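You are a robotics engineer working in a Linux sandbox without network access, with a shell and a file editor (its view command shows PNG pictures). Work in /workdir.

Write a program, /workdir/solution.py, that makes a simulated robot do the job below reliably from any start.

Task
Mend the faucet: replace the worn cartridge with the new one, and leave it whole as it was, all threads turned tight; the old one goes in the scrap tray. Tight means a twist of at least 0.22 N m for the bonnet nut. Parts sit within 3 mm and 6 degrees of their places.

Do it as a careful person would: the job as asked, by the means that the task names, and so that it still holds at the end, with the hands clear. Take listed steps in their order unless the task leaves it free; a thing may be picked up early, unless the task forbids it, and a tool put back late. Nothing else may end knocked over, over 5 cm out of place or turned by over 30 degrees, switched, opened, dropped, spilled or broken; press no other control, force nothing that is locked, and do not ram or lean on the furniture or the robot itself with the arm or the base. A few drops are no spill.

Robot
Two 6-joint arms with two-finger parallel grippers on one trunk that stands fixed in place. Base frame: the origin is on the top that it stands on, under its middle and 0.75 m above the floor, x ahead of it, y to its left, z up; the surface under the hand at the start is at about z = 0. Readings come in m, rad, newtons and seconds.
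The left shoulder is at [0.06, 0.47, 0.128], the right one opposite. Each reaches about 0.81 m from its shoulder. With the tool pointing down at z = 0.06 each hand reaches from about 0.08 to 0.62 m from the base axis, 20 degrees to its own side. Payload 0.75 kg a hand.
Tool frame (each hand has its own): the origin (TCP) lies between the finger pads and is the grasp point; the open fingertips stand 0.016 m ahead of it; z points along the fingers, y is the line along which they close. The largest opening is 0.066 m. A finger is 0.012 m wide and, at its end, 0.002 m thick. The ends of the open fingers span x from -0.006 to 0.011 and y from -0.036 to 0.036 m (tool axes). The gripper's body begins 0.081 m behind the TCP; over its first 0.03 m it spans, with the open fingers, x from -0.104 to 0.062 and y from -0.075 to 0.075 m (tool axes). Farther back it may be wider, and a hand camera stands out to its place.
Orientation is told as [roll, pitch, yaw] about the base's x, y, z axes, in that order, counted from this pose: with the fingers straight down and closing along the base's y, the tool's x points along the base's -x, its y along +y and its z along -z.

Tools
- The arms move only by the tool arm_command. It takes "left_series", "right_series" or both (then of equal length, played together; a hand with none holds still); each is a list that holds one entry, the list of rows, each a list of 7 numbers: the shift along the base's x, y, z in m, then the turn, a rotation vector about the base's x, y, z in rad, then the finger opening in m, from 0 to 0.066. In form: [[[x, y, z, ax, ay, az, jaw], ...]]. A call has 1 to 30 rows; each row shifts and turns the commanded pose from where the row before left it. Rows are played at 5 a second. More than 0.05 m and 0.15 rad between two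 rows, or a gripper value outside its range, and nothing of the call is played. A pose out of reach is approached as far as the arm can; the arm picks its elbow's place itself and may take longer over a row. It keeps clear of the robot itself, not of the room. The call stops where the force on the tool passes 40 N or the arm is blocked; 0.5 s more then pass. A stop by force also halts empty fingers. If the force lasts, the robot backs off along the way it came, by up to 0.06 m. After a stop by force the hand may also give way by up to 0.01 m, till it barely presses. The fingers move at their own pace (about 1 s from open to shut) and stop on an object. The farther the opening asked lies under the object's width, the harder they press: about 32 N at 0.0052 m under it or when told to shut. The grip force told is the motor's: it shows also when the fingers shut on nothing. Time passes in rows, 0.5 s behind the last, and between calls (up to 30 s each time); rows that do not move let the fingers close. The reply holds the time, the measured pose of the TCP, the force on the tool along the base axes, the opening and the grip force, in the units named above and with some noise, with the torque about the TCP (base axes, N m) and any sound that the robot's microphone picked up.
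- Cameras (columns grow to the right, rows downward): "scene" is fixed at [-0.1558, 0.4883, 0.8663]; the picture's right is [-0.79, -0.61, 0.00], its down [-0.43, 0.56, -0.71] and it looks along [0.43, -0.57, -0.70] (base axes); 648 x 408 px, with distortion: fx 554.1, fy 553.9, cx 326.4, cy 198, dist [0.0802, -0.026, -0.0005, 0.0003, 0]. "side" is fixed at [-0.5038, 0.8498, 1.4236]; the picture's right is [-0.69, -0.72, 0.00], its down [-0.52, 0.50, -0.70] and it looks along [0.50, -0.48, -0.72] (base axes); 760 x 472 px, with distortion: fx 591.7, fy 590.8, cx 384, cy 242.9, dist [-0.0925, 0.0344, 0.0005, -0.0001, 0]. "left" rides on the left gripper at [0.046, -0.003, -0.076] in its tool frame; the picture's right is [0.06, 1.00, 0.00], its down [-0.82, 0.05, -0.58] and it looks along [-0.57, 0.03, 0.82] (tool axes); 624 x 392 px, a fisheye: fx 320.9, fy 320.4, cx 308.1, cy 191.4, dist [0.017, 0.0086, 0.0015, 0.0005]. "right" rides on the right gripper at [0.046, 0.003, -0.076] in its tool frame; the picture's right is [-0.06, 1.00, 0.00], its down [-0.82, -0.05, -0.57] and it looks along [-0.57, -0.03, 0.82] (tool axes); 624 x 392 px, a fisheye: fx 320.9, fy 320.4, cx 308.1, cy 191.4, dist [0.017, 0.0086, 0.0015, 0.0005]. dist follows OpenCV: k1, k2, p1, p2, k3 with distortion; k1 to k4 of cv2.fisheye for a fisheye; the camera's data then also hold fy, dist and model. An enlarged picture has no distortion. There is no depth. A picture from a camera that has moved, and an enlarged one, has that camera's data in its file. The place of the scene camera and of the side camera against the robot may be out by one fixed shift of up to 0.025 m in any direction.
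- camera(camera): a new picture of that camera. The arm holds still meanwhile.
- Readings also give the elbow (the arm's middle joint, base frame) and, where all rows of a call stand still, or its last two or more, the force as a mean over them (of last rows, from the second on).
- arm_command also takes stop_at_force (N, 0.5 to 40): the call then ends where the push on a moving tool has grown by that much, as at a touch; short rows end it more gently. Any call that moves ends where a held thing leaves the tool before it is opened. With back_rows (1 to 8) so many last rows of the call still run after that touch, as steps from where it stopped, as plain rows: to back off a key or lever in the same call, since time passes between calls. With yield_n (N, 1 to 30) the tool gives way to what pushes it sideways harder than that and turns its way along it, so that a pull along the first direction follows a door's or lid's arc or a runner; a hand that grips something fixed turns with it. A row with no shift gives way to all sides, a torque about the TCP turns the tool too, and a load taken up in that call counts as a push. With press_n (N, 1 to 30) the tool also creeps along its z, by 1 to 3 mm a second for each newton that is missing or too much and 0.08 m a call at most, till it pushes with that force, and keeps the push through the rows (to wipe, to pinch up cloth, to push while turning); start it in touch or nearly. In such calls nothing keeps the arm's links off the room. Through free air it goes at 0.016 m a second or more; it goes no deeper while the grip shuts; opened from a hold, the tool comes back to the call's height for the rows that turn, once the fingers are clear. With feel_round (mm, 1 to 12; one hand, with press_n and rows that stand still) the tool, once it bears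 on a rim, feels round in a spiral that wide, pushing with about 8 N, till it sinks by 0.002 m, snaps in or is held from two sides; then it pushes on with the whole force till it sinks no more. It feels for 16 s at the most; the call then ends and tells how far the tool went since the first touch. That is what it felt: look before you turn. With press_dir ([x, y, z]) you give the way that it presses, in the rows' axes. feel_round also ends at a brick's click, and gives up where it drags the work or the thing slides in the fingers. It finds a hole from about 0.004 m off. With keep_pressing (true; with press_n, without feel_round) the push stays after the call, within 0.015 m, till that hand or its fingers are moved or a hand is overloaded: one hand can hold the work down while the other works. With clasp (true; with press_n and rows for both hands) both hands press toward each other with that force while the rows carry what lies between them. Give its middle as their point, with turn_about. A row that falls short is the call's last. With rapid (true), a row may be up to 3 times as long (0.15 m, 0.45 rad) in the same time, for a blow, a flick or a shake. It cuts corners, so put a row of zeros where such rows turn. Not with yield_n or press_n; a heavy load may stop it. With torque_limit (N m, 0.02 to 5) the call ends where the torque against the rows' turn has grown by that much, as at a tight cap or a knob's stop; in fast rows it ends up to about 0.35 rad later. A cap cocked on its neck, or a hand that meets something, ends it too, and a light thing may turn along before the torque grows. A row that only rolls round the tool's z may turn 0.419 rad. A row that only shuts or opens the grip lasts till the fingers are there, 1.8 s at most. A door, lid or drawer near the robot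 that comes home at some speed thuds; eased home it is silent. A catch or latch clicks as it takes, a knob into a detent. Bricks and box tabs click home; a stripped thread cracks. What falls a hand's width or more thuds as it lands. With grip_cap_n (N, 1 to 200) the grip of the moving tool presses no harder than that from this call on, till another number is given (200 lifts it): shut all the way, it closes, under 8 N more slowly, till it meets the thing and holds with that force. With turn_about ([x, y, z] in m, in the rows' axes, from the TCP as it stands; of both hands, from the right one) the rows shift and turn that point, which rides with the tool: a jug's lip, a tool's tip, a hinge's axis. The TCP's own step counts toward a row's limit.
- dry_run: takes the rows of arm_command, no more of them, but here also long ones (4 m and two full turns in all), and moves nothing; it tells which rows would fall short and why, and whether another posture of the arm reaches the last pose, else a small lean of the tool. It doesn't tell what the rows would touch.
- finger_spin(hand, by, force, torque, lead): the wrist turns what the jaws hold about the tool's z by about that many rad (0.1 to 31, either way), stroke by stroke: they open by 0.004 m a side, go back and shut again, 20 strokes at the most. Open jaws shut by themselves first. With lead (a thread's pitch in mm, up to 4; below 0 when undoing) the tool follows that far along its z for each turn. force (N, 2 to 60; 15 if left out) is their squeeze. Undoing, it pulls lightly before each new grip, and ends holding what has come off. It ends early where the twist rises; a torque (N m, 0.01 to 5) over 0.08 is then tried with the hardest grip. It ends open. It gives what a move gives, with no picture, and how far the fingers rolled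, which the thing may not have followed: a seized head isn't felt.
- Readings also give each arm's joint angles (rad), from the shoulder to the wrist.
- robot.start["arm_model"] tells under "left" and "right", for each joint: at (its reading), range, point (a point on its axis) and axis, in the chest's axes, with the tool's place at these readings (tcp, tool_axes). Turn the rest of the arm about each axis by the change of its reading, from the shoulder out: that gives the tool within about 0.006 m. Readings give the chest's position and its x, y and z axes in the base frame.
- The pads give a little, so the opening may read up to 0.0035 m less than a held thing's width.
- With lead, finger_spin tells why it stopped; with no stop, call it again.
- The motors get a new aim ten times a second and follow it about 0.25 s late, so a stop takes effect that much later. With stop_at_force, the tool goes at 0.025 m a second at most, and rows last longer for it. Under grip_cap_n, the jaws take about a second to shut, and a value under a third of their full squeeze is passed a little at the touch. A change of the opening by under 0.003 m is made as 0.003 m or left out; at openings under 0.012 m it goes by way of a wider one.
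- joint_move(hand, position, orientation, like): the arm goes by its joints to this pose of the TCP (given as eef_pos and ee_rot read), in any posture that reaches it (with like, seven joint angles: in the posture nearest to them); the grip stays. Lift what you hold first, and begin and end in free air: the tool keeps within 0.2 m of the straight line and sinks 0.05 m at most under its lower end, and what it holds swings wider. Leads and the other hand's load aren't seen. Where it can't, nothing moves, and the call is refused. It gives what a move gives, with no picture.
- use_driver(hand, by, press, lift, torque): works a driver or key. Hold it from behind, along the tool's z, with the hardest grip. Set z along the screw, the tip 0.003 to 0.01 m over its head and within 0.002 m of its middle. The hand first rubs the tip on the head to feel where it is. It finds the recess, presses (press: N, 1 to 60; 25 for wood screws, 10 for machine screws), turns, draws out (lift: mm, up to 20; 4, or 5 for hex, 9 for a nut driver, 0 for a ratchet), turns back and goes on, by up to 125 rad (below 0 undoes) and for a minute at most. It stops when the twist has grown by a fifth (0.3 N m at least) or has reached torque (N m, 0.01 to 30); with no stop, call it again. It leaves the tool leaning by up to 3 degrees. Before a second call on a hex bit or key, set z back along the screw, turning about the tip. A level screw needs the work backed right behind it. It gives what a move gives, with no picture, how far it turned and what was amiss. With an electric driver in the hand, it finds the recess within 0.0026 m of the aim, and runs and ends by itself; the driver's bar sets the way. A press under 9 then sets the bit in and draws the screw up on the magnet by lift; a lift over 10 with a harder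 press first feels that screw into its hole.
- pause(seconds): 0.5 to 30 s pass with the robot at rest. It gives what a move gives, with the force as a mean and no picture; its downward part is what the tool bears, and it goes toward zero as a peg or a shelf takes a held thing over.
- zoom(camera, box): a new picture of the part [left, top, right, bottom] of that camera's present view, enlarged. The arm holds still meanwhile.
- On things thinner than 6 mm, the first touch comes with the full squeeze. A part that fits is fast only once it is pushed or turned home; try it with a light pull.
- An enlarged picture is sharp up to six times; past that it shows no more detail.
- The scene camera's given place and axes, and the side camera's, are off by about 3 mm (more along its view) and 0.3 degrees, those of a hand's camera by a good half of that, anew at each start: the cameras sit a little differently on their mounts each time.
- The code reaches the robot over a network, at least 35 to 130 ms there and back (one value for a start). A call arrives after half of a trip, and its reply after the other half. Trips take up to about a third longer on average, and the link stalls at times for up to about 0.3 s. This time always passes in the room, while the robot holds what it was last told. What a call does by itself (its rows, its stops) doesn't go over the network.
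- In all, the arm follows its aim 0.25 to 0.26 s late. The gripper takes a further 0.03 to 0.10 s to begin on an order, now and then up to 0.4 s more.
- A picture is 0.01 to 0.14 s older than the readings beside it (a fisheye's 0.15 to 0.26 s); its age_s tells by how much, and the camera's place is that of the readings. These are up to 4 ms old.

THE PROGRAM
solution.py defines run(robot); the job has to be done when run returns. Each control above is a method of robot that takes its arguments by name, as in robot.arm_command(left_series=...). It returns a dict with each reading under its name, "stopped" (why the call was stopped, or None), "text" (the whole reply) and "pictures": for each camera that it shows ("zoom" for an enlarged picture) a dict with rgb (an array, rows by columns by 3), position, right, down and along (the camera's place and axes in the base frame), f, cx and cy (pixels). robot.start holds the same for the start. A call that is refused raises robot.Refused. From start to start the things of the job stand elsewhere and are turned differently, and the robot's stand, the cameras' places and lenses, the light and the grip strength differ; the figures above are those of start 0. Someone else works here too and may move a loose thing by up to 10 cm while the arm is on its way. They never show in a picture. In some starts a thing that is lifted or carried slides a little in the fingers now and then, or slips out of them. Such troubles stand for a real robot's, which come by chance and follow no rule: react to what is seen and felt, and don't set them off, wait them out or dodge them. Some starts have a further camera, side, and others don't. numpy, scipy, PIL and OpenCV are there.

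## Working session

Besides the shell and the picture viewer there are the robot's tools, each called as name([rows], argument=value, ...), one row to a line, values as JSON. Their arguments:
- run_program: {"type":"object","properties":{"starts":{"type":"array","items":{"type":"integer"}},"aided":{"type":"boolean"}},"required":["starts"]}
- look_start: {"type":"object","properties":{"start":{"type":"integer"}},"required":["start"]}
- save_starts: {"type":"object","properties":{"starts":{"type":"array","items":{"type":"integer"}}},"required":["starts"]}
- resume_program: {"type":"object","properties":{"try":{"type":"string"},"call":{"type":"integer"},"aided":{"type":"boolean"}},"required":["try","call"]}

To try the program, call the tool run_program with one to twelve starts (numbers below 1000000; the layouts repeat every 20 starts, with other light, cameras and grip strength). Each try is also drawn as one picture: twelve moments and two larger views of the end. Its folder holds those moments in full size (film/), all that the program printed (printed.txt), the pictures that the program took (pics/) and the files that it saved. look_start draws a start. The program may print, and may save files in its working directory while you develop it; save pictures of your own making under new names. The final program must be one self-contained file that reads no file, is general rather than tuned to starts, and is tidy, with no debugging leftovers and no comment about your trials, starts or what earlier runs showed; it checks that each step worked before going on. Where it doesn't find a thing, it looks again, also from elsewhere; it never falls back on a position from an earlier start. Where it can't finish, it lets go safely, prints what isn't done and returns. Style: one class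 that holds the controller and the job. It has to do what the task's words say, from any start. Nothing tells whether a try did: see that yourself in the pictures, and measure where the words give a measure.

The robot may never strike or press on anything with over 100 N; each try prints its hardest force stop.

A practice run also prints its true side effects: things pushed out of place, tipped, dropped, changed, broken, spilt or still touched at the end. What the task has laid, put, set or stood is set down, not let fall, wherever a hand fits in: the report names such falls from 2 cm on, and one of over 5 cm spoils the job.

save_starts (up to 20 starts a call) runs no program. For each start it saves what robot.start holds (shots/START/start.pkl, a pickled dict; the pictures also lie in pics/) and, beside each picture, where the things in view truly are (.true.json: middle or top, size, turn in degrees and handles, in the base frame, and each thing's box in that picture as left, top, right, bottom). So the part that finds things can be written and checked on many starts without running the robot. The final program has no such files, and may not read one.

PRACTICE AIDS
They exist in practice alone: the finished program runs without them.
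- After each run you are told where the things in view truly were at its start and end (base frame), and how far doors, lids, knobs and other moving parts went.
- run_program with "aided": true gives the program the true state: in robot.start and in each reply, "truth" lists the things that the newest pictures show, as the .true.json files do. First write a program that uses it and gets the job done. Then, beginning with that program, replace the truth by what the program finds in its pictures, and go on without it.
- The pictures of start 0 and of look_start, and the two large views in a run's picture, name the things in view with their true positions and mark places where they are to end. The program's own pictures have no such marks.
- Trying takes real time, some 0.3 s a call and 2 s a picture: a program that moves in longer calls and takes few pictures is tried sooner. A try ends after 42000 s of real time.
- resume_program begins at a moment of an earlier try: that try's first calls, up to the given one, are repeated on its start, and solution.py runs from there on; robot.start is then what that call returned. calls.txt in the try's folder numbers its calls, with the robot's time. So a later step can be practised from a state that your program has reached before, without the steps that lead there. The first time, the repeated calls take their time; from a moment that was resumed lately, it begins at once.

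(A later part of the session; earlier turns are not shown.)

```bash
cd /workdir && sed -n 420,900p sol.py
```

```text
    def calibrate(self, views):
        """Fits the joint offsets and camera mounts so that the rays of matched features meet."""
        sift = cv2.SIFT_create(1200, contrastThreshold=0.015, enable_precise_upscale=True)
        features, matches = [], []
        for view in views:
            keys, marks = sift.detectAndCompute(cv2.cvtColor(view["rgb"], cv2.COLOR_RGB2GRAY), None)
            spots = np.array([key.pt for key in keys])
            features.append((spots, np.sqrt(marks / marks.sum(1, keepdims=True)), self.rays(view, spots)))
        for (i, a), (j, b) in itertools.combinations(enumerate(features), 2):
            distance = 2 - 2 * a[1] @ b[1].T
            best, second = np.partition(distance, 1, axis=1)[:, :2].T
            partner = distance.argmin(1)
            good = (best < 0.55 * second) & (np.linalg.norm(a[0] - b[0][partner], axis=1) > 6)
            matches.append((np.full(good.sum(), i), np.full(good.sum(), j), a[2][good], b[2][partner[good]]))
        first, second, rays_a, rays_b = map(np.concatenate, zip(*matches))

        def misses(error):
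            self.error = dict(zip(SIDE, error.reshape(2, 12)))
            places, axes = map(np.array, zip(*map(self.camera_pose, views)))
            a, b = np.einsum("nij,nj->ni", axes[first], rays_a), np.einsum("nij,nj->ni", axes[second], rays_b)
            base = places[second] - places[first]
            scale = np.sqrt((np.cross(a, base) ** 2).sum(1) + (np.cross(b, base) ** 2).sum(1))
            return views[0]["focus"][0] * (np.cross(a, b) * base).sum(1) / scale

        prior = np.tile(np.r_[0.03, 0.01, 0.01, 0.06, 0.03, 0.06, [0.002] * 3, [0.003] * 3], 2) ** -2
        error = np.zeros(24)
        for width in np.repeat([12, 5, 2, 1, 0.5, 0.3], 3):
            miss = misses(error)
            weight = 1 / (1 + (miss / width) ** 2) ** 2 / (3 * width) ** 2
            slope = np.array([(misses(error + step) - miss) / 1e-6 for step in np.eye(24) * 1e-6])
            error = error - np.linalg.solve(slope * weight @ slope.T + np.diag(prior),
                                            slope @ (weight * miss) + prior * error)
        agreeing = np.abs(misses(error)) < 0.7
        hands = np.array([view["hand"] for view in views])
        return min(agreeing[(hands[first] == hand) & (hands[second] == hand)].sum() for hand in SIDE)

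    # ---- shape matching ----

    def edge_map(self, view, blur):
        """Thin edges as vectors at twice their angle, spread by blur pixels; kept for the latest views only."""
        maps = view["edges"]
        if not maps:
            smooth = cv2.GaussianBlur(np.log(view["rgb"].astype(np.float32) + 25), (0, 0), 0.9)
            gx, gy = (cv2.Sobel(smooth, -1, *way, scale=0.125) for way in ((1, 0), (0, 1)))
            size = np.sqrt((gx * gx + gy * gy).sum(2)) + 1e-6
            gain = (size / cv2.dilate(size, np.ones((3, 3)))) ** 2 / (size * (size + 0.04))
            if "changed" in view:
                gain *= cv2.dilate(view["changed"], np.ones((9, 9)))
            maps[0] = np.dstack([(gx * gx - gy * gy).sum(2) * gain, 2 * (gx * gy).sum(2) * gain])
            self.edge_maps.append(maps)
            if len(self.edge_maps) > len(STATIONS):
                self.edge_maps.pop(0).clear()
        if blur not in maps:
            maps[blur] = cv2.GaussianBlur(maps[0], (0, 0), blur) * (1 + blur ** 2) ** 0.5
        return maps[blur]

    @staticmethod
    def sample(image, pixels):
        if not pixels.size:
            return np.zeros(pixels.shape[:2] + image.shape[2:])
        return cv2.remap(image, np.ascontiguousarray(pixels, np.float32), None, cv2.INTER_LINEAR)

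    @staticmethod
    def outline(shape, eye):
        """Points and directions of the edges that an eye, given in the shape's own axes, can see."""
        bearing, distance = np.arctan2(eye[1], eye[0]), np.hypot(*eye[:2])
        from_below = bool(eye[2] < 0.4 * distance)
        edges = [ring_edge(*ring) for ring in shape.get("rings", []) + shape.get("under", []) * from_below]
        for radius, low, high in shape.get("solids", []):
            for sign in (1, -1) if distance > 1.15 * radius else ():
                angle = bearing + sign * np.arccos(radius / distance)
                edges.append(line_edge(*((radius * np.cos(angle), radius * np.sin(angle), z) for z in (low, high))))
        for start, end, *outward in shape.get("lines", []):
            if not outward or (outward @ (eye - start)).max() > 0.01:
                edges.append(line_edge(tuple(start), tuple(end)))
        points, ways = map(np.concatenate, zip(*edges))
        seen, ray = np.ones(len(points), bool), eye - points
        for radius, low, high in shape.get("solids", []) + shape.get("screens", []):
            enter, leave = np.sort(([[low + 3e-4], [high - 3e-4]] - points[:, 2]) / ray[:, 2], 0).clip(0)
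            nearest = -(points[:, :2] * ray[:, :2]).sum(1) / ((ray[:, :2] ** 2).sum(1) + 1e-12)
            closest = points[:, :2] + ray[:, :2] * np.clip(nearest, enter, leave)[:, None]
            seen &= (leave <= enter) | (np.linalg.norm(closest, axis=1) > radius - 3e-4)
        return points[seen], ways[seen]

    def sight(self, shape, view, place, axes, eye=None):
        """Edge points of a shape at this pose, as offsets from its place, with their normals in the picture."""
        eye, eye_axes = eye or self.camera_pose(view)
        points, ways = self.outline(shape, axes.T @ (eye - place))
        points, ways = points @ axes.T, ways @ axes.T
        pixels = self.pixels(view, (place + points - eye) @ eye_axes)
        along = unit(self.pixels(view, (place + points + 1e-4 * ways - eye) @ eye_axes) - pixels)
        inside = self.sample(view["clear"], pixels[None])[0] > 0.99
        return points[inside], pixels[inside], along[inside, ::-1] * [1, -1]

    def strength(self, view, pixels, normals, blur):
        edges = self.sample(self.edge_map(view, blur), pixels)
        return edges[..., 0] * (normals[:, 0] ** 2 - normals[:, 1] ** 2) + edges[..., 1] * 2 * normals.prod(1)

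    def scan(self, shape, views, place, axes, shifts, blur):
        """Mean edge strength of the shape at each of these shifts from a pose."""
        total, count = np.zeros(len(shifts)), 30
        for view in views:
            eye, eye_axes = self.camera_pose(view)
            points, _, normals = self.sight(shape, view, place, axes, (eye, eye_axes))
            if len(points):
                seen, moves = ((eye_axes.T @ spans.T).astype(np.float32) for spans in (place + points - eye, shifts))
                pixels = self.pixels(view, np.moveaxis(seen[:, None] + moves[..., None], 0, -1))
                total += self.strength(view, pixels, normals, blur).sum(1)
                count += len(points)
        return total / count

    def refine(self, shape, views, place, axes, free, frame=np.eye(3)):
        """Pulls the shape's edges onto those in the pictures; free gives the play of the three shifts and turns."""
        offsets, gone = np.arange(-5, 5.1, 0.5), np.zeros(6)
        prior = np.diag((np.array(free) + 1e-7) ** -2)
        eyes = [self.camera_pose(view) for view in views]
        for width in (3, 2, 1.5, 1.2, 1, 1):
            matrix, vector = prior.copy(), -prior @ gone
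            for view, eye in zip(views, eyes):
                points, pixels, normals = self.sight(shape, view, place, axes, eye)
                if not len(points):
                    continue
                profile = self.strength(view, pixels + offsets[:, None, None] * normals, normals, 0).clip(0) ** 3
                profile *= np.exp(-0.5 * (offsets / width) ** 2)[:, None]
                weight = profile.sum(0) / (profile.sum(0) + 0.4) / width ** 2
                miss = offsets @ profile / (profile.sum(0) + 1e-9)
                steps = np.concatenate([frame.T[:, None] + 0 * points, np.cross(frame.T[:, None], points)])
                moved = self.pixels(view, (place + points + 1e-5 * steps - eye[0]) @ eye[1])
                slope = ((moved - pixels) * normals).sum(2) / 1e-5
                matrix += 0.2 * slope * weight @ slope.T
                vector += 0.3 * slope @ (weight * miss)
            step = np.linalg.solve(matrix, vector)
            place, axes, gone = place + frame @ step[:3], rot(frame @ step[3:]) @ axes, gone + step
        return place, axes, self.scan(shape, views, place, axes, np.zeros((1, 3)), 0.7)[0]

    def colour(self, view, name):
        """Where the picture has this colour, judged against the colour of the table."""
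        tone = np.log(cv2.blur(view["rgb"], (3, 3)) + 8.0) - np.log(self.table_tone[view["hand"]] + 8.0)
        red, yellow, light = tone[..., 0] - tone[..., 1], tone[..., 1] - tone[..., 2], tone[..., 1]
        table = (abs(red) < 0.06) & (abs(yellow) < 0.09) & (light > -0.55) & (light < 0.3)
        grey = (red + yellow < -0.04) & (red + yellow > -0.5) & (light < -0.4) & (light > -1.3)
        return {"table": table, "grey": grey, "other": ~table & ~grey,
                "wood": (red > 0.08) & (red < 0.55) & (yellow > 0.08) & (yellow < 0.7),
                "red": (red > 0.5) & (yellow < 0.3), "blue": red + yellow < -0.55,
                "brass": (yellow > 0.45) & (red < 0.55)}[name].astype(np.float32)

    def news(self, old, new):
        """A view that keeps only the edges where it differs from an earlier one from the same station."""
        eye, axes = self.camera_pose(new)
        rays = self.rays(new, np.dstack(np.indices(new["clear"].shape)[::-1])) @ axes.T
        pixels = self.project(old, eye + rays * ((eye[2] - 0.02) / np.maximum(-rays[..., 2:], 0.2)))
        before, after = (np.log(cv2.blur(rgb, (3, 3)).astype(np.float32) + 25)
                         for rgb in (self.sample(old["rgb"], pixels), new["rgb"]))
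        after, near = after - np.median(after - before), np.ones((5, 5))
        changed = np.maximum(after - cv2.dilate(before, near), cv2.erode(before, near) - after).max(2) > 0.2
        changed &= self.sample(old["clear"], pixels) > 0.99
        return dict(new, changed=changed.astype(np.uint8), edges={})

    def plan_view(self, views, marks, height):
        """Per table cell, the share of pictures that have a mark there at this height."""
        votes, shown = np.zeros((2, *TABLE.shape[:2]), np.float32)
        for view, mark in zip(views, marks):
            pixels = self.project(view, TABLE + height * UP)
            steep = unit(self.camera_pose(view)[0] - TABLE)[..., 2]
            weight = (self.sample(view["clear"], pixels) > 0.99) * (steep > 0.45) * steep ** 2
            votes += weight * self.sample(mark, pixels)
            shown += weight
        return votes / (shown + 0.1)

    def share(self, views, colour, height):
        return self.plan_view(views, [self.colour(view, colour) for view in views], height)

    @staticmethod
    def patches(share, radius):
        """The places of the patches of about this radius, the clearest first."""
        middle, surround = (cv2.GaussianBlur(share, (0, 0), width * radius / CELL) for width in (0.6, 1.2))
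        rank = middle - 0.8 * surround
        peaks = (rank == cv2.dilate(rank, np.ones((11, 11)))) & (rank > 0.04)
        return TABLE[peaks][np.argsort(-rank[peaks])]

    def match(self, shape, views, place, yaws, reach):
        """The best fit of an upright shape within reach of a place: place, yaw and edge strength."""
        near = np.median([np.linalg.norm(self.camera_pose(view)[0] - place) for view in views])
        shifts = lattice(reach, max(near / 110, reach / 9))
        scores = np.array([self.scan(shape, views, place, rot(yaw * UP), shifts, 2) for yaw in yaws])
        fits = []
        for best in np.argsort(-scores.ravel())[:3]:
            turn, shift = np.unravel_index(best, scores.shape)
            free = [0.004, 0.004, shape.get("sink", 0.001), 0, 0, 0.1 * ("turns" in shape)]
            fits.append(self.refine(shape, views, place + shifts[shift], rot(yaws[turn] * UP), free))
        place, axes, score = max(fits, key=lambda fit: fit[2])
        return place, heading(axes), score

    def best_views(self, shape, views, place):
        return sorted(views, key=lambda view: -len(self.sight(shape, view, place, np.eye(3))[0])
                      / np.linalg.norm(self.camera_pose(view)[0] - place))[:4]

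    def search(self, shape, views, near=None):
        """The best fit of an upright shape among the patches of its colour on the table."""
        ahead, height, radius = shape["patch"]
        patches = self.patches(self.share(views, shape["colour"], height), radius)
        if near is not None:
            patches = patches[np.linalg.norm(patches - near, axis=1) < 0.17]
        fits = [(None, 0.0, 0.0)]
        for patch in patches[:12]:
            best = self.best_views(shape, views, patch)
            shifts, tries = lattice(0.024, 0.004), []
            for yaw in np.arange(shape.get("turns", 1)) * np.radians(5):
                origin = patch - ahead * rot(yaw * UP)[:, 0]
                scores = self.scan(shape, best, origin, rot(yaw * UP), shifts, 3)
                tries.append((scores.max(), yaw, origin + shifts[scores.argmax()]))
            for _, yaw, origin in sorted(tries, key=lambda entry: -entry[0])[:4]:
                fits.append(self.match(shape, best, origin, [yaw], 0.006))
        return max(fits, key=lambda fit: fit[2])

    def on_seat(self, name, place, turn):
        offset = place - self.places["faucet"][0] - PARTS[name]["seat"] * UP
        return np.hypot(*offset[:2]) < 0.005 and offset[2] > -0.006 and turn[2, 2] > 0.985

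    def possible(self, name, place, turn):
        """Whether a part can have this pose: on its seat, or borne by something and outside faucet and table."""
        faucet, yaw = self.places["faucet"]
        points = (place - faucet + hull(PARTS[name]) @ turn.T) @ rot(yaw * UP)
        off_axis = np.hypot(*(place - faucet + PARTS[name]["waist"] * turn[:, 2])[:2])
        borne = points[:, 2].min() < 0.04 or off_axis < 0.025 or bool(self.held)
        outside = points[:, 2].min() > -0.012 and gap(self.shape("faucet"), points) > -0.007
        return borne and outside or self.on_seat(name, place, turn)

    def settle(self, name, views, poses, shifts, keep, play=0.15):
        """Shifts each pose to where the part fits best, and refines the best few: place, axes and edge strength."""
        def ranked(fits):
            return sorted(((*pose, score * self.possible(name, *pose)) for *pose, score in fits),
                          key=lambda fit: -fit[2])

        scans = [self.scan(PARTS[name], views, *pose, shifts, 2) for pose in poses]
        tries = ranked((place + shifts[scan.argmax()], axes, scan.max()) for (place, axes), scan in zip(poses, scans))
        return ranked(self.refine(PARTS[name], views, *fit[:2], [0.004] * 3 + [play] * 3) for fit in tries[:keep])

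    def locate(self, name, views, spot):
        """The best fit of a part that rests at a spot in any attitude, or leans on something there."""
        part, waist = PARTS[name], PARTS[name]["waist"] * UP
        rolls, pitches, step = (range(0, 360, 45), (0, -28, 28), 9) if "turns" in part else (range(0, 181, 45), [0], 20)
        angles = list(itertools.product(rolls, pitches, range(0, 360, step)))
        turns = Rotation.from_euler("xyz", angles, degrees=True).as_matrix()
        poses = [(spot - turn @ waist * [1, 1, 0] - (hull(part) @ turn[2]).min() * UP, turn) for turn in turns]
        fits = self.settle(name, views, poses, lattice(0.036, 0.004), 24)
        leans = [rot(0.25 * turn) for turn in lattice(1, 1, 3)]
        for count in (3, 2, 1):
            poses = [(place + (axes - lean @ axes) @ waist, lean @ axes)
                     for place, axes, _ in fits[:count] for lean in leans]
            fits = self.settle(name, views, poses, lattice(0.006, 0.003, 3), 8)
        note("spot", spot, fits[0][0], np.degrees(np.arccos(fits[0][1][2, 2])).round(), round(fits[0][2], 2))
        return fits[0]

    def study(self, views):
        """Learns the arms' errors, the fingers' place in the pictures and the table's colour."""
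        agreeing = self.calibrate(views)
        for hand in SIDE:
            own = [view for view in views if view["hand"] == hand]
            light = np.array([cv2.blur(view["rgb"].max(2), (3, 3)) for view in own])
            clear = np.sort(light, 0)[-2] > 0.6 * np.median(light[:, :100])
            self.clear[hand] = cv2.erode(clear.astype(np.float32), np.ones((7, 7)))
            self.table_tone[hand] = np.median([view["rgb"][:110] for view in own], (0, 1, 2))
            for view in own:
                view["clear"] = self.clear[hand]
        return agreeing

    def survey(self):
        views = []
        for hand in SIDE:
            self.stand_aside(hand)
        for hand, side in SIDE.items():
            for x, y, z, turn, lean in STATIONS:
                place = [x + 0.04 * self.elsewhere, side * y, z + 0.015 * self.elsewhere]
                self.move(hand, place, facing(-side * np.radians(turn), np.radians(lean)), rest=2)
                views.append(self.look(hand))
            self.stand_aside(hand)
        return views

    def overlook(self, name):
        """Has the next survey taken from other stations."""
        self.stale, self.elsewhere = True, not self.elsewhere
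        raise RuntimeError(f"the {name} is not to be seen")

    def seat(self, name):
        return PARTS[name]["seat"] + self.slack[name]

    def shape(self, name):
        if name == "faucet":
            return stacked((BODY, 0), *[(PARTS[part], self.seat(part)) for part in self.fitted])
        return TRAY if name == "scrap tray" else PARTS[name]

    def gauge(self, views):
        """Takes the heights of both hands from the faucet, which stands on the table."""
        faucet = self.shape("faucet")
        place, yaw, score = self.search(dict(faucet, sink=0.01), views)
        if score < FAINT_FIT:
            self.overlook("faucet")
        for hand in SIDE:
            own = [view for view in views if view["hand"] == hand]
            self.height_error[hand] += self.refine(faucet, own, place, rot(yaw * UP), [0.002] * 3 + [0, 0, 0.01])[0][2]
        self.places["faucet"] = place * [1, 1, 0], yaw

    def take_stock(self, views):
        """Finds the things that stand on the table and the free room between them."""
        self.views = views
        for name in [name for name, known in self.places.items() if known]:
            shape, (place, yaw), score = self.shape(name), self.places[name], 0.0
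            if place is not None:
                found, yaw, score = self.match(shape, self.best_views(shape, views, place), place, [yaw], 0.008)
            if score < GOOD_FIT:
                found, yaw, score = self.search(shape, views, place)
            note("stock", name, found, round(yaw, 2), round(score, 2))
            if score > (GOOD_FIT if name in PARTS else FAINT_FIT):
                self.places[name] = found * [1, 1, 0], yaw
            elif name in PARTS:
                self.places[name] = None
            else:
                self.overlook(name)

        def clearance(cells):
            return cv2.distanceTransform(np.pad(cells, 1).astype(np.uint8), cv2.DIST_L2, 5)[1:-1, 1:-1] * CELL

        table, grey = (self.share(views, name, 0.002) > share for name, share in (("table", 0.62), ("grey", 0.4)))
        low = table | grey
        for name, (place, _) in filter(lambda item: item[1], self.places.items()):
            low |= self.distance(place) < {"faucet": 0.145, "scrap tray": 0.09, "lever": 0.08}.get(name, 0.035)
            if name in PARTS and grey[self.distance(place) < 0.045].mean() > 0.4:
                grey |= self.distance(place) < 0.03
                place[2] = TRAY_FLOOR
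        low = cv2.morphologyEx(low.astype(np.uint8), cv2.MORPH_CLOSE, np.ones((5, 5)))
        self.room = {"table": clearance(table), "tray": clearance(grey) - 0.005,
                     "tall": self.room.get("tall", clearance(low))}

    @staticmethod
    def distance(place):
        return np.linalg.norm((TABLE - place)[..., :2], axis=2)

    def parking_spot(self, hand, name):
        """A free place to stand a part, and the yaw of the hand there."""
        flat = np.maximum(self.room["table"], self.room["tray"])
        for other, (place, yaw) in filter(lambda item: item[1], self.places.items()):
            if other in PARTS and other != name:
                flat = np.minimum(flat, self.distance(place) - 0.032)
            if other == "lever" != name:
                flat = np.minimum(flat, self.distance(place - 0.055 * rot(yaw * UP)[:, 0]) - 0.02)
        place, yaw = self.places["faucet"]
        outlet = place - 0.1 * rot(yaw * UP)[:, 0]
        faucet, spout, mast, arm = map(self.distance, (place, outlet, 0, self.shoulder(hand)))
        margin = np.min([flat - 0.05, self.room["tall"] - 0.09, faucet - 0.145, spout - 0.085, mast - 0.15,
                         arm - 0.21, self.reach(hand, TRANSIT) - arm], 0)
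        if name == "lever":
            margin = np.minimum(margin, np.roll(flat, round(0.06 / CELL), 0) - 0.02)
        cell = np.unravel_index((np.minimum(margin, 0.012) - 0.05 * faucet).argmax(), margin.shape)
        note("park", name, round(margin[cell] * 1000))
        return TABLE[cell] + TRAY_FLOOR * UP * (self.room["tray"][cell] > 0)

    def check_hold(self, view):
        """Measures how the part lies in the fingers, and hides both from what else is sought in the picture."""
        hand = view["hand"]
        name, offset, inner = self.held[hand]
        part, (here, axes) = PARTS[name], self.pose(hand)
        bare = dict(view, clear=np.ones_like(view["clear"]))
        shifts = np.concatenate([lattice(0.01, 0.002)[:, [0, 2, 1]] + [0, y, 0] for y in (-0.001, 0, 0.001)]) @ axes.T
        tries = []
        for tilt in np.radians([0, -9, 9, -18, 18]):
            turn = axes @ rot([0, tilt, 0])
            scores = self.scan(part, [bare], here + turn @ offset, turn @ inner, shifts, 3)
            scores -= 4 * np.linalg.norm(shifts, axis=1)
            tries.append((scores.max(), here + turn @ offset + shifts[scores.argmax()], turn @ inner))
        free = [0.003, 0.001, 0.003, 0.02, 0.08, 0.05 * ("turns" in part)]
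        fits = [self.refine(part, [bare], *start, free, axes)
                for _, *start in sorted(tries, key=lambda entry: -entry[0])[:3]]
        place, turn, score = max(fits, key=lambda fit: fit[2] - 6 * np.linalg.norm(fit[0] - here - axes @ offset))
        note("hold", name, ((axes.T @ (place - here) - offset) * 1000).round(1), np.degrees(rotvec(axes.T @ turn @ inner.T)).round(1), round(score, 2))
        if score > GOOD_FIT:
            self.held[hand] = name, offset, inner = name, axes.T @ (place - here), axes.T @ turn
        pixels = self.project(view, here + (offset + hull(part, 0.003) @ inner.T) @ axes.T)
        view["clear"] = cv2.fillConvexPoly(view["clear"].copy(), cv2.convexHull(pixels.astype(np.int32)), 0)
        view["clear"][int(self.project(view, here + 0.014 * axes[:, 2])[1]):] = 0

    def hand_axes(self, hand, name, lean=0.0):
        """The hand's axes over a thing: across the lever's handle, else straight from the shoulder."""
        place, yaw = self.places[name]
        bearing = self.bearing(hand, place)[0]
        if not lean and (name == "lever" or name == "faucet" and "lever" in self.fitted):
            return facing(yaw if np.cos(yaw - bearing) > -0.85 else yaw + np.pi)
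        return facing(bearing, lean)

    def measure(self, name, view, reach):
        """Updates the place of a thing from one picture; False if it is not there."""
        shape, (place, yaw) = self.shape(name), self.places[name]
        yaws = yaw + np.radians([-4, 0, 4] if "turns" in shape else [0])
        found, turn, score = self.match(shape, [view], place, yaws, reach)
        note(name, (found * 1000).round(1), round(np.degrees(turn), 1), round(score, 2))
        if view["hand"] in self.held and abs(wrap(turn - yaw)) < 0.06:
            turn = yaw + wrap(turn - yaw) / 2
        if score > GOOD_FIT:
            self.places[name] = np.r_[found[:2], place[2]], turn
        return score > GOOD_FIT

    def find(self, hand, name, axes):
        """Looks at a thing from close by, past what the hand holds, and measures where it stands."""
        place = self.places[name][0]
        target = place + {"faucet": 0.1, "scrap tray": 0.02}.get(name, PARTS.get(name, {}).get("grip")) * UP
        height = target[2] + 0.065 if name in PARTS else TRANSIT
        over = target + axes[:, 2] * (height - target[2]) / axes[2, 2]
        if hand in self.held:
            over = min((over + way * axes[:, 1] for way in (-0.06, 0.06)), key=lambda spot: self.bearing(hand, spot)[1])
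        self.travel(hand, over, axes)
        view = self.look(hand)
        if not self.measure(name, view, 0.012):
            self.stale = True
            raise RuntimeError(f"the {name} is not where it stood")
        return view

    # ---- handling ----

    def close_on(self, hand, name, place, yaw, axes):
        """Lowers the open fingers round an upright part and grips it."""
        part = PARTS[name]
        goal = place + part["grip"] * UP - 0.012 * np.hypot(*axes[:2, 2]) * axes[:, 2]
        width = self.grip(hand, 0.0) if self.approach(hand, goal, axes) else 0.0
        if abs(width - part["width"]) > 0.002:
            raise RuntimeError(f"the fingers did not close on the {name}")
        here, turn = self.pose(hand)
        return name, turn.T @ (place - here) * [1, 0, 1] + [0, 1, 0] * (turn.T @ (place - goal)), turn.T @ rot(yaw * UP)

    def take(self, hand, name, lean=0.0):
        """Finds a part, on the faucet or standing loose, and grips it."""
        thing = "faucet" if name in self.fitted else name
        self.find(hand, thing, self.hand_axes(hand, thing, lean))
        place, yaw = self.places[thing]
        place, axes = place + self.seat(name) * UP * (thing == "faucet"), self.hand_axes(hand, thing, lean)
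        self.move(hand, place + (PARTS[name]["grip"] + 0.035) * UP - 0.012 * np.sin(lean) * axes[:, 2], axes)
        return self.close_on(hand, name, place, yaw, axes)

    def hand_for(self, hand, place, yaw):
        """The tool pose that stands the held part upright at a place; a round part takes the yaw that suits the arm."""
        name, offset, inner = self.held[hand]
        if "turns" not in PARTS[name]:
            yaw = self.bearing(hand, place)[0] - heading(inner.T)
        axes = rot(yaw * UP) @ inner.T
        return place - axes @ offset, axes

    def relieve(self, hand):
        """Takes the push off what the hand bears on."""
        for _ in range(10):
            if self.force(hand) < 5:
                break
            self.play(hand, np.clip(self.force(hand) / 5000, 0.0015, 0.004) * UP)

    def let_go(self, hand):
        self.relieve(hand)
        here, axes = self.pose(hand)
        self.held.pop(hand, None)
        self.grip(hand, OPEN)
        for _ in range(4):
            self.steer(hand, here + 0.05 * UP, axes, 0.011)

    def set_down(self, hand, place):
        name = self.held[hand][0]
        yaw = next(yaw for yaw in (0.0, 0.6, -0.6, np.pi)
                   if abs(self.wrist(hand, *self.hand_for(hand, place, yaw))) < 2.6)
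        goal, axes = self.hand_for(hand, place, yaw)
        self.travel(hand, goal + 0.04 * UP, axes)
        self.look(hand)
        goal, axes = self.hand_for(hand, place, yaw)
        self.descend(hand, goal - 0.006 * UP, axes)
        here, axes = self.pose(hand)
        rest = here + axes @ self.held[hand][1]
        note("set", (rest * 1000).round(1))
        if rest[2] > place[2] + 0.009:
            self.stale = True
            raise RuntimeError(f"something is in the way of the {name}")
        self.places[name] = np.r_[rest[:2], place[2]], heading(axes @ self.held[hand][2])
        self.let_go(hand)
        self.find(hand, name, axes)

    def lay_down(self, hand):
```

```bash
cd /workdir && sed -n 900,1376p sol.py
```

```text
    def lay_down(self, hand):
        """Lowers the held part onto a free place, however it lies in the fingers, and lets go."""
        spot = self.parking_spot(hand, self.held[hand][0])
        axes = facing(self.bearing(hand, spot)[0])
        self.travel(hand, spot + 0.11 * UP, axes)
        self.descend(hand, spot + 0.01 * UP, axes)
        self.let_go(hand)

    def pull_off(self, hand, twist=0.0):
        """Draws the held part straight up, twisting it to and fro if it has seals; False if it stays fast."""
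        name, start = self.held[hand][0], self.pose(hand)[0]
        for step in range(28):
            turn = twist * (-1) ** step * (0.5 if step == 0 else 1)
            self.play(hand, 0.004 * UP, turn * UP, int(abs(turn) / 0.14) + 1)
            rise = self.pose(hand)[0][2] - start[2]
            if rise > (0.012 if not twist else 0.033 if self.force(hand) > -9 else 0.045):
                break
        axes = self.pose(hand)[1]
        if self.force(hand) < -13:
            self.descend(hand, start, axes)
            del self.held[hand]
            return False
        self.fitted.remove(name)
        while rise < PARTS[name]["clear"]:
            rise += 0.012
            self.steer(hand, start + rise * UP, axes, 0.012)
        return True

    def put_on(self, hand):
        """Lowers the held part onto the faucet, feels for its seat and pushes it home."""
        name = self.held[hand][0]
        part = PARTS[name]
        self.slack[name], self.snapped = THREAD * (name == "nut"), False
        self.find(hand, "faucet", self.hand_for(hand, *self.places["faucet"])[1])
        place, yaw = self.places["faucet"]
        goal, axes = self.hand_for(hand, place + self.seat(name) * UP, yaw)
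        self.move(hand, np.r_[goal[:2], TRANSIT - 0.005], axes)
        self.descend(hand, goal, axes)
        for _ in range(3):
            note("left", ((self.pose(hand)[0] - goal) * 1000).round(1))
            if self.pose(hand)[0][2] - goal[2] < part["guided"]:
                break
            self.play(hand, rest=2, press_n=8, feel_round=4, press_dir=[0.0, 0.0, -1.0])
            goal[:2] = self.pose(hand)[0][:2]
            self.descend(hand, goal, axes)
        else:
            raise RuntimeError(f"the {name} did not find its seat")
        bears = False
        for step in range(30):
            left, force = self.pose(hand)[0][2] - goal[2], self.force(hand)
            bears |= force > 9
            if force > part["push"] or left < (-0.004 if bears else -0.01):
                break
            self.play(hand, -0.002 * UP, 0.25 * (-1) ** step * UP * (force > 19 and left > 0.003), 2)
        if not bears:
            raise RuntimeError(f"there is no seat under the {name}")
        note("home", ((self.pose(hand)[0] - goal) * 1000).round(1))
        self.fitted.append(name)
        del self.places[name], self.held[hand]

    def press_lever(self, hand):
        """Presses on the lever's cap with shut fingers until it snaps onto the stem."""
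        axes = self.hand_axes(hand, "faucet")
        cap = self.places["faucet"][0] + (PARTS["lever"]["seat"] + 0.0275 + 0.016) * UP
        self.jaw[hand] = 0.0
        self.move(hand, cap + 0.025 * UP, axes, rest=4)
        self.descend(hand, cap - 0.008 * UP, axes)
        for _ in range(25):
            if self.snapped or self.force(hand) > 34:
                break
            self.steer(hand, cap - 0.02 * UP, axes, 0.002)
        note("pressed", ((self.pose(hand)[0] - cap) * 1000).round(1), self.force(hand), self.snapped)
        self.relieve(hand)
        self.steer(hand, cap + 0.03 * UP, axes, 0.015)
        self.grip(hand, OPEN)

    def regrip_nut(self, hand, wrist):
        """Opens, winds the wrist to this angle and takes a new, centred hold on the nut."""
        self.relieve(hand)
        self.grip(hand, OPEN)
        self.roll(hand, wrist - self.wrist(hand), 0.006)
        self.measure("faucet", self.look(hand), 0.005)
        place, yaw = self.places["faucet"]
        return self.close_on(hand, "nut", place + self.seat("nut") * UP, yaw, facing(heading(self.pose(hand)[1])))

    def turn_nut(self, hand, angle, **options):
        """Turns the gripped nut and follows its thread."""
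        before = self.wrist(hand)
        stopped = self.roll(hand, angle, min(angle, 0) * PITCH / (2 * np.pi), **options)
        self.slack["nut"] = np.clip(self.slack["nut"] + (self.wrist(hand) - before) * PITCH / (2 * np.pi), 0, THREAD)
        return stopped

    def unscrew(self, hand):
        """Turns the nut off its thread, a stroke more than it should need, and lifts it."""
        needed = 5 * (self.slack["nut"] < THREAD - PITCH)
        for stroke in range(9):
            if stroke >= needed:
                self.held[hand] = self.regrip_nut(hand, 0.0)
                if self.pull_off(hand):
                    return
            self.regrip_nut(hand, -2.4)
            self.turn_nut(hand, 4.8)
        raise RuntimeError("the nut does not come off")

    def tighten(self, hand):
        """Runs the nut down its thread, slowly near the end, and draws it tight in small steps."""
        drag = 0.08
        for _ in range(9):
            self.regrip_nut(hand, 2.4)
            self.play(hand, -0.002 * UP)
            while self.wrist(hand) > -1.6:
                room, loose = self.wrist(hand) + 2.1, self.slack["nut"] * 2 * np.pi / PITCH - 0.6
                angle, pace = (min(room, loose), 0.14) if loose > 0.5 else (min(room, 1.15), 0.04)
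                if not self.turn_nut(hand, -angle, pace=pace, torque_limit=0.15):
                    drag = np.clip(self.now[hand + "_wrist_torque"][2], 0.05, 0.15)
                    continue
                for step in range(24):
                    self.roll(hand, -0.025, rest=2)
                    twist = self.now[hand + "_wrist_torque"][2] - drag
                    if twist > 0.35 or step == 23 and twist > 0.27:
                        print(f"The nut is tight at {twist:.2f} N m.")
                        self.slack["nut"] = 0.0
                        return
                    if step > 11 and twist < 0.1:
                        break
        raise RuntimeError("the nut does not get tight")

    # ---- parts that went astray ----

    def forget(self, name):
        self.places[name], self.stale = None, True
        self.fitted = [part for part in self.fitted if part != name]

    def lose(self, name, how):
        self.forget(name)
        raise RuntimeError(f"the {name} {how}")

    def seek(self, name):
        """The pose of a lost part: on the faucet, or where the table looks different than at the start."""
        views = self.views if name == "new cartridge" else list(map(self.news, self.first_views, self.views))
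        marks = [self.colour(view, "blue") for view in views]
        if name != "new cartridge":
            marks = [view["changed"] * (1 - blue) for view, blue in zip(views, marks)]
        others = [known[0] for other, known in self.places.items() if known and other in PARTS]
        on_table = cv2.dilate(self.room["tall"], np.ones((25, 25))) > 0.02
        spots = [spot for spot in self.patches(self.plan_view(views, marks, 0.02) * on_table, 0.025)
                 if all(np.linalg.norm(spot - other) > 0.04 for other in others)][:3]
        faucet, yaw = self.places["faucet"]
        board = {"boxes": BODY["boxes"][:1]}
        spots += [spot + 0.0235 * UP for spot in spots if gap(board, (spot - faucet)[None] @ rot(yaw * UP)) < 0.02]
        seats = [faucet + (PARTS[name]["seat"] + rise) * UP for rise in (0.002, 0.012, 0.026)]
        fits = []
        for pictures, group, clutter in ((views, spots, 0.0), (self.views, seats, 0.07)):
            for spot in group:
                *pose, score = self.locate(name, self.best_views(PARTS[name], pictures, spot), spot)
                fits.append((*pose, score - clutter))
        place, turn, score = max(fits, key=lambda fit: fit[2])
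        if score < FAINT_FIT:
            self.overlook(name)
        return place, turn

    def crowding(self, name, tcps, axes):
        """For each pose of the hand, a penalty for coming close to anything but this part."""
        points = tcps[:, None] + gripper(PARTS[name])[1] @ axes.transpose(0, 2, 1)
        clear = np.minimum(gap(MAST, points), points[..., 2].min(1) + 0.005)
        for other, (place, yaw) in filter(lambda item: item[1] and item[0] != name, self.places.items()):
            clear = np.minimum(clear, gap(self.shape(other), (points - place) @ rot(yaw * UP)))
        cells = ((points - TABLE[0, 0]) / CELL).astype(np.float32)
        return penalty(clear) + 10 * (self.sample(self.room["tall"], cells[..., 1::-1]) == 0).mean(1)

    @staticmethod
    def routes(name, owner):
        """Per hand and grip: the cost of getting the part upright into the owner's hand, and the next grip."""
        shape, points = gripper(PARTS[name])
        placed = (points - WAIST_AHEAD * UP) @ GRIPS.transpose(0, 2, 1)
        handle = penalty(gap({"boxes": PARTS[name].get("boxes", [])}, placed + PARTS[name]["waist"] * UP) + 0.002)
        rows = [penalty(gap(shape, placed @ grip + WAIST_AHEAD * UP)).reshape(12, 24) for grip in GRIPS[::24]]
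        passing = 3 + np.array([np.roll(row, yaw, 1).ravel() for row in rows for yaw in range(24)])
        done = np.select([GRIPS[:, 2, 2] < -0.99, GRIPS[:, 2, 2] < -0.8], [0, 2], np.inf)
        cost = {owner: done + handle, OTHER[owner]: np.full(len(GRIPS), np.inf)}
        for hand in (OTHER[owner], owner) * 2:
            cost[hand] = handle + np.minimum((passing + cost[OTHER[hand]]).min(1), done if hand == owner else np.inf)
        return cost, {hand: (passing + cost[OTHER[hand]]).argmin(1) for hand in SIDE}

    @staticmethod
    def grip_pose(name, place, turn, grip):
        axes = turn @ grip
        return place + PARTS[name]["waist"] * turn[:, 2] - WAIST_AHEAD * axes[..., 2], axes

    def first_grip(self, name, place, turn, cost):
        """The hand and grip that lift a lying part best, and the place above it to start from."""
        tcps, axes = self.grip_pose(name, place, turn, GRIPS)
        lean = np.arccos(-axes[:, 2, 2].clip(-1, 1))
        own = self.crowding(name, tcps, axes) + (lean / 0.5) ** 2
        usable = np.flatnonzero((lean < 0.9) & (own < 20))
        for _, hand, index in sorted((own[i] + cost[hand][i], hand, i) for hand in SIDE for i in usable):
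            above = tcps[index] - 0.06 * axes[index, :, 2]
            above[2] = max(above[2], TRANSIT)
            forearm = np.linspace(tcps[index] - 0.2 * axes[index, :, 2], self.shoulder(hand), 30)
            postures = (self.posture(hand, at, axes[index]) for at in (tcps[index], above))
            if gap(MAST, forearm) > 0.035 and all(angles is not None for angles in postures):
                note("grip", hand, divmod(int(index), 24), round(_, 1), round(own[index], 1), round(np.degrees(lean[index])))
                return hand, GRIPS[index], above
        self.lose(name, "lies out of reach")

    def look_along(self, hand, name, place, turn, grip):
        """Looks at a part from the line on which the fingers will close in; fits it as it is and end over end."""
        goal, axes = self.grip_pose(name, place, turn, grip)
        self.move(hand, goal - 0.06 * axes[:, 2], axes, rest=2)
        view, fits = self.look(hand), []
        for way in (turn, turn * [1, -1, -1]):
            origin = place + (turn - way)[:, 2] * PARTS[name]["waist"]
            poses = [(origin + rise * axes[:, 2], way) for rise in (-0.005, 0, 0.005)]
            fits.append(self.settle(name, [view], poses, lattice(0.012, 0.002) @ axes.T, 3, 0.04)[0])
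        note("along", (axes.T @ (fits[0][0] - place) * 1000).round(1), np.degrees(rotvec(axes.T @ fits[0][1] @ turn.T @ axes)).round(1), round(fits[0][2], 2), round(fits[1][2], 2), fits[0][0])
        return view, *fits

    def seize(self, hand, name, place, turn, grip):
        """Moves in along the fingers and grips a part at its waist."""
        goal, axes = self.grip_pose(name, place, turn, grip)
        width = self.grip(hand, 0.0) if self.approach(hand, goal, axes, -axes[:, 2]) else 0.0
        note("seize", width)
        if abs(width + 0.001 - 2 * PARTS[name]["solids"][0][0]) > 0.003:
            self.grip(hand, OPEN)
            self.move(hand, goal - 0.06 * axes[:, 2], axes, speed=0.01)
            return False
        here, axes = self.pose(hand)
        offset = axes.T @ (place - here) * [1, 0, 1] + [0, 1, 0] * (axes.T @ (place - goal))
        self.held[hand] = name, offset, axes.T @ turn
        return True

    def pick_up(self, name, place, turn, cost):
        """Lifts a part however it lies, once a close look agrees with the pose that the grip was chosen for."""
        views = self.best_views(PARTS[name], self.views, place)[:2]
        for least in (GOOD_FIT, FAINT_FIT, 0.7 * FAINT_FIT):
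            hand, grip, above = self.first_grip(name, place, turn, cost)
            self.stand_aside(OTHER[hand])
            self.travel(hand, above, turn @ grip)
            view, (*near, score), flipped = self.look_along(hand, name, place, turn, grip)
            if score > max(least, flipped[2] - 0.02) and self.seize(hand, name, *near, grip):
                here, axes = self.pose(hand)
                self.move(hand, here + 0.02 * UP, axes, speed=0.005)
                self.move(hand, above, axes, speed=0.015)
                return self.look(hand)
            self.move(hand, above, turn @ grip)
            views += [view, view]
            rest = (place + hull(PARTS[name]) @ turn.T)[:, 2].min()
            place, turn, _ = self.locate(name, views, np.r_[(place + PARTS[name]["waist"] * turn[:, 2])[:2], rest])
        self.lose(name, "could not be gripped")

    def meeting(self, giver, grip):
        """The giver's pose at which both hands reach the held part most easily."""
        name, offset, inner = self.held[giver]
        waist, second = offset + PARTS[name]["waist"] * inner[:, 2], inner @ grip
        level = Rotation.align_vectors([[0, -SIDE[giver], 0]], [unit(UP - second[:, 2])])[0].as_matrix()
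        options = []
        for spin in np.arange(0, 6.2, 0.26):
            axes = rot([0, spin, 0]) @ level
            postures = [self.posture(giver, MEETING - axes @ waist, axes)]
            postures += [self.posture(OTHER[giver], MEETING - back * axes @ second[:, 2], axes @ second)
                         for back in (0.01, 0.12)]
            if all(angles is not None for angles in postures):
                strain = sum(angles[3] ** 2 + angles[5] ** 2 for angles in postures[:2])
                options.append((axes[2, 2] + (axes @ second)[2, 2] + 0.05 * strain, MEETING - axes @ waist, axes))
        if not options:
            raise RuntimeError(f"the hands cannot meet on the {name}")
        return min(options, key=lambda option: option[0])[1:]

    def hand_over(self, giver, grip):
        """Passes the held part to the other hand, which takes it with this grip."""
        taker, (name, offset, inner) = OTHER[giver], self.held[giver]
        self.stand_aside(taker)
        self.swing(giver, np.array([0.26, 0.16 * SIDE[giver], 0.28]), facing(0))
        self.swing(giver, *self.meeting(giver, grip))
        here, axes = self.pose(giver)
        place, turn = here + axes @ offset, axes @ inner
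        goal, second = self.grip_pose(name, place, turn, grip)
        self.swing(taker, goal - 0.1 * second[:, 2], second)
        *near, score = self.look_along(taker, name, place, turn, grip)[1]
        taken = self.seize(taker, name, *(near if score > GOOD_FIT else (place, turn)), grip)
        if taken:
            del self.held[giver]
            self.grip(giver, OPEN)
        free = giver if taken else taker
        here, axes = self.pose(free)
        self.move(free, here - 0.09 * axes[:, 2], axes, speed=0.01)
        self.swing(free, np.array([0.26, 0.3 * SIDE[free], 0.28]), facing(0))
        self.swing(OTHER[free], np.array([0.26, -0.16 * SIDE[free], 0.28]), facing(0))
        self.look(OTHER[free])

    def recover(self, name):
        """Finds a lost part, rights it by passing it between the hands, and puts it away."""
        owner = self.owner(name)
        cost, following = self.routes(name, owner)
        if not self.held:
            place, turn = self.seek(name)
            waist = place + PARTS[name]["waist"] * turn[:, 2]
            if name == "worn cartridge" and self.in_tray(waist):
                self.places[name] = waist, 0.0
                return
            if self.on_seat(name, place, turn):
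                self.fitted.append(name)
                self.slack[name] = max(place[2] - PARTS[name]["seat"], 0.0)
                del self.places[name]
                return self.remove(name)
            self.pick_up(name, place, turn, cost)
        for passes in range(5):
            (hand, (_, _, inner)), = self.held.items()
            if hand == owner and inner[2, 2] < -0.75:
                return self.put_away(hand)
            if passes < 4:
                self.hand_over(hand, GRIPS[following[hand][np.einsum("nij,ji->n", GRIPS, inner).argmax()]])
        self.lay_down(hand)
        self.lose(name, "could not be righted")

    # ---- the job ----

    def owner(self, name):
        """The hand that works a part: each cartridge by the side of its tray, the rest by the side of the faucet."""
        nearer = "left" if self.places["faucet"][0][1] > 0 else "right"
        return {"worn cartridge": "right", "new cartridge": "left"}.get(name, nearer)

    def prepare(self, name):
        """The hand for a part and the lean that it needs; the other hand stands aside."""
        hand = self.owner(name)
        if self.pose(OTHER[hand])[0][1] * SIDE[hand] > -0.45:
            self.stand_aside(OTHER[hand])
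        return hand, self.least_lean(hand, self.places["faucet"][0]) if "cartridge" in name else 0.0

    def in_tray(self, point):
        place, yaw = self.places["scrap tray"]
        return (abs((point - place) @ rot(yaw * UP)) < [0.042, 0.052, 0.04]).all()

    def put_away(self, hand):
        name = self.held[hand][0]
        if name == "worn cartridge":
            self.find(hand, "scrap tray", self.hand_for(hand, *self.places["scrap tray"])[1])
            self.set_down(hand, self.places["scrap tray"][0] + TRAY_FLOOR * UP)
        else:
            self.set_down(hand, self.parking_spot(hand, name))

    def remove(self, name):
        """Takes a part off the faucet and puts it away."""
        hand, lean = self.prepare(name)
        if name in self.fitted:
            hold = self.take(hand, name, lean)
            if name == "nut":
                self.unscrew(hand)
            else:
                self.held[hand] = hold
                if not self.pull_off(hand, 0.5 * ("cartridge" in name)):
                    raise RuntimeError(f"the {name} does not come off")
        if not self.places.get(name, True):
            self.recover(name)
        elif hand in self.held:
            self.put_away(hand)
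        if name == "worn cartridge":
            self.find(hand, "scrap tray", self.hand_axes(hand, "scrap tray"))
            if not self.in_tray(self.places[name][0]):
                self.lose(name, "is not in the scrap tray")

    def handy(self, hand, name, lean):
        """Whether the hand has the room and the reach for its usual grip on a standing part."""
        tcp, axes = self.places[name][0] + PARTS[name]["grip"] * UP, self.hand_axes(hand, name, lean)
        return (self.crowding(name, tcp[None], axes[None])[0] < penalty(0.0)
                and self.posture(hand, np.r_[tcp[:2], TRANSIT - 0.02], axes) is not None)

    def sits(self, hand, name, lean=0.0):
        """Whether a fitted part is down on its seat and points the right way."""
        view = self.find(hand, "faucet", self.hand_axes(hand, "faucet", lean))
        place, yaw = self.places["faucet"]
        seat, free = place + PARTS[name]["seat"] * UP, [0.001, 0.001, 0.004, 0, 0, 0.1 * (name == "lever")]
        found, axes, score = max((self.refine(PARTS[name], [view], seat + rise * UP, rot(yaw * UP), free)
                                  for rise in (0, 0.007)), key=lambda fit: fit[2])
        note("seated", name, ((found - seat) * 1000).round(1), round(np.degrees(wrap(heading(axes) - yaw)), 1), round(score, 2))
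        high = found[2] - seat[2] > 0.003 + PARTS[name].get("sink", 0.001)
        self.slack[name] = (found[2] - seat[2]) * high
        return score > GOOD_FIT and not high and abs(wrap(heading(axes) - yaw)) < np.radians(4)

    def fit(self, name):
        """Puts a part on the faucet and checks that it sits."""
        hand, lean = self.prepare(name)
        if name not in self.fitted:
            if not self.places[name]:
                self.recover(name)
                hand, lean = self.prepare(name)
            elif hand not in self.held and not self.handy(hand, name, lean):
                self.lose(name, "stands where the hand cannot take it")
            if hand not in self.held:
                self.held[hand] = self.take(hand, name, lean)
                here, axes = self.pose(hand)
                self.move(hand, here + 0.03 * UP, axes, speed=0.01)
            self.put_on(hand)
        elif name == "nut":
            self.take(hand, name)
        if name == "nut":
            self.tighten(hand)
        if self.jaw[hand] < OPEN:
            self.let_go(hand)
        sits = self.sits(hand, name, lean)
        if name == "lever" and not self.snapped:
            self.press_lever(hand)
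            sits = self.sits(hand, name) and self.snapped
        if not sits and self.refitted.count(name) < 2:
            self.refitted.append(name)
            self.remove(name)
            raise RuntimeError(f"the {name} did not sit right")
        if not sits:
            print(f"Not done: the {name} does not seem to sit right.")

    def back_off(self):
        """Frees both hands from what they touch and raises them."""
        for hand in SIDE:
            if hand not in self.held and self.jaw[hand] < OPEN:
                self.let_go(hand)
            here, axes = self.pose(hand)
            for _ in range(12):
                if self.pose(hand)[0][2] > TRANSIT - 0.015:
                    break
                self.steer(hand, np.r_[here[:2], TRANSIT], axes, 0.02)
        for hand in sorted(SIDE, key=lambda hand: hand in self.held):
            here, axes = self.pose(hand)
            if here[2] > MEETING[2] - 0.03 and axes[2, 2] > -0.85:
                self.move(hand, here - 0.08 * axes[:, 2], axes, speed=0.01)
                self.swing(hand, np.array([0.26, 0.3 * SIDE[hand], 0.28]), facing(0))

    def explore(self, _):
        """Takes the first survey, and learns the arms and the bench from it."""
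        self.height_error = dict.fromkeys(SIDE, 0.0)
        views = self.survey()
        if self.study(views) < 60:
            self.overlook("table's pattern")
        self.gauge(views)
        self.take_stock(views)
        note(self.height_error)
        self.first_views, self.stale = views, False

    def retire(self, _):
        """Lays down what the hands still hold and takes them clear."""
        self.back_off()
        for hand in list(self.held):
            self.lay_down(hand)
        for hand in SIDE:
            self.stand_aside(hand)

    def attempt(self, step, name):
        """Works at a step; after a trouble, frees the hands, surveys anew if things have moved, and tries again."""
        for count in range(7):
            try:
                if count:
                    self.back_off()
                if count in (2, 5) and name in PARTS and not self.held:
                    self.forget(name)
                if self.stale and step in (self.remove, self.fit):
                    self.take_stock(self.survey())
                    self.stale = False
                step(name)
                return True
            except Exception as trouble:
                print(f"Trouble: {trouble}.")
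                note("TROUBLE", trouble, "" if isinstance(trouble, RuntimeError) else _tb.format_exc())
        return False

    def work(self):
        steps = [(self.explore, "bench")]
        steps += [(self.remove, name) for name in ("lever", "dome", "nut", "worn cartridge")]
        steps += [(self.fit, name) for name in ("new cartridge", "nut", "dome", "lever")]
        while steps and self.attempt(*steps[0]):
            del steps[0]
        if steps:
            print("Not done:", ", ".join(f"{step.__name__} the {name}" for step, name in steps))
        if not self.attempt(self.retire, "hands"):
            print("Not done: take the hands clear")


def run(robot):
    Mender(robot).work()
```

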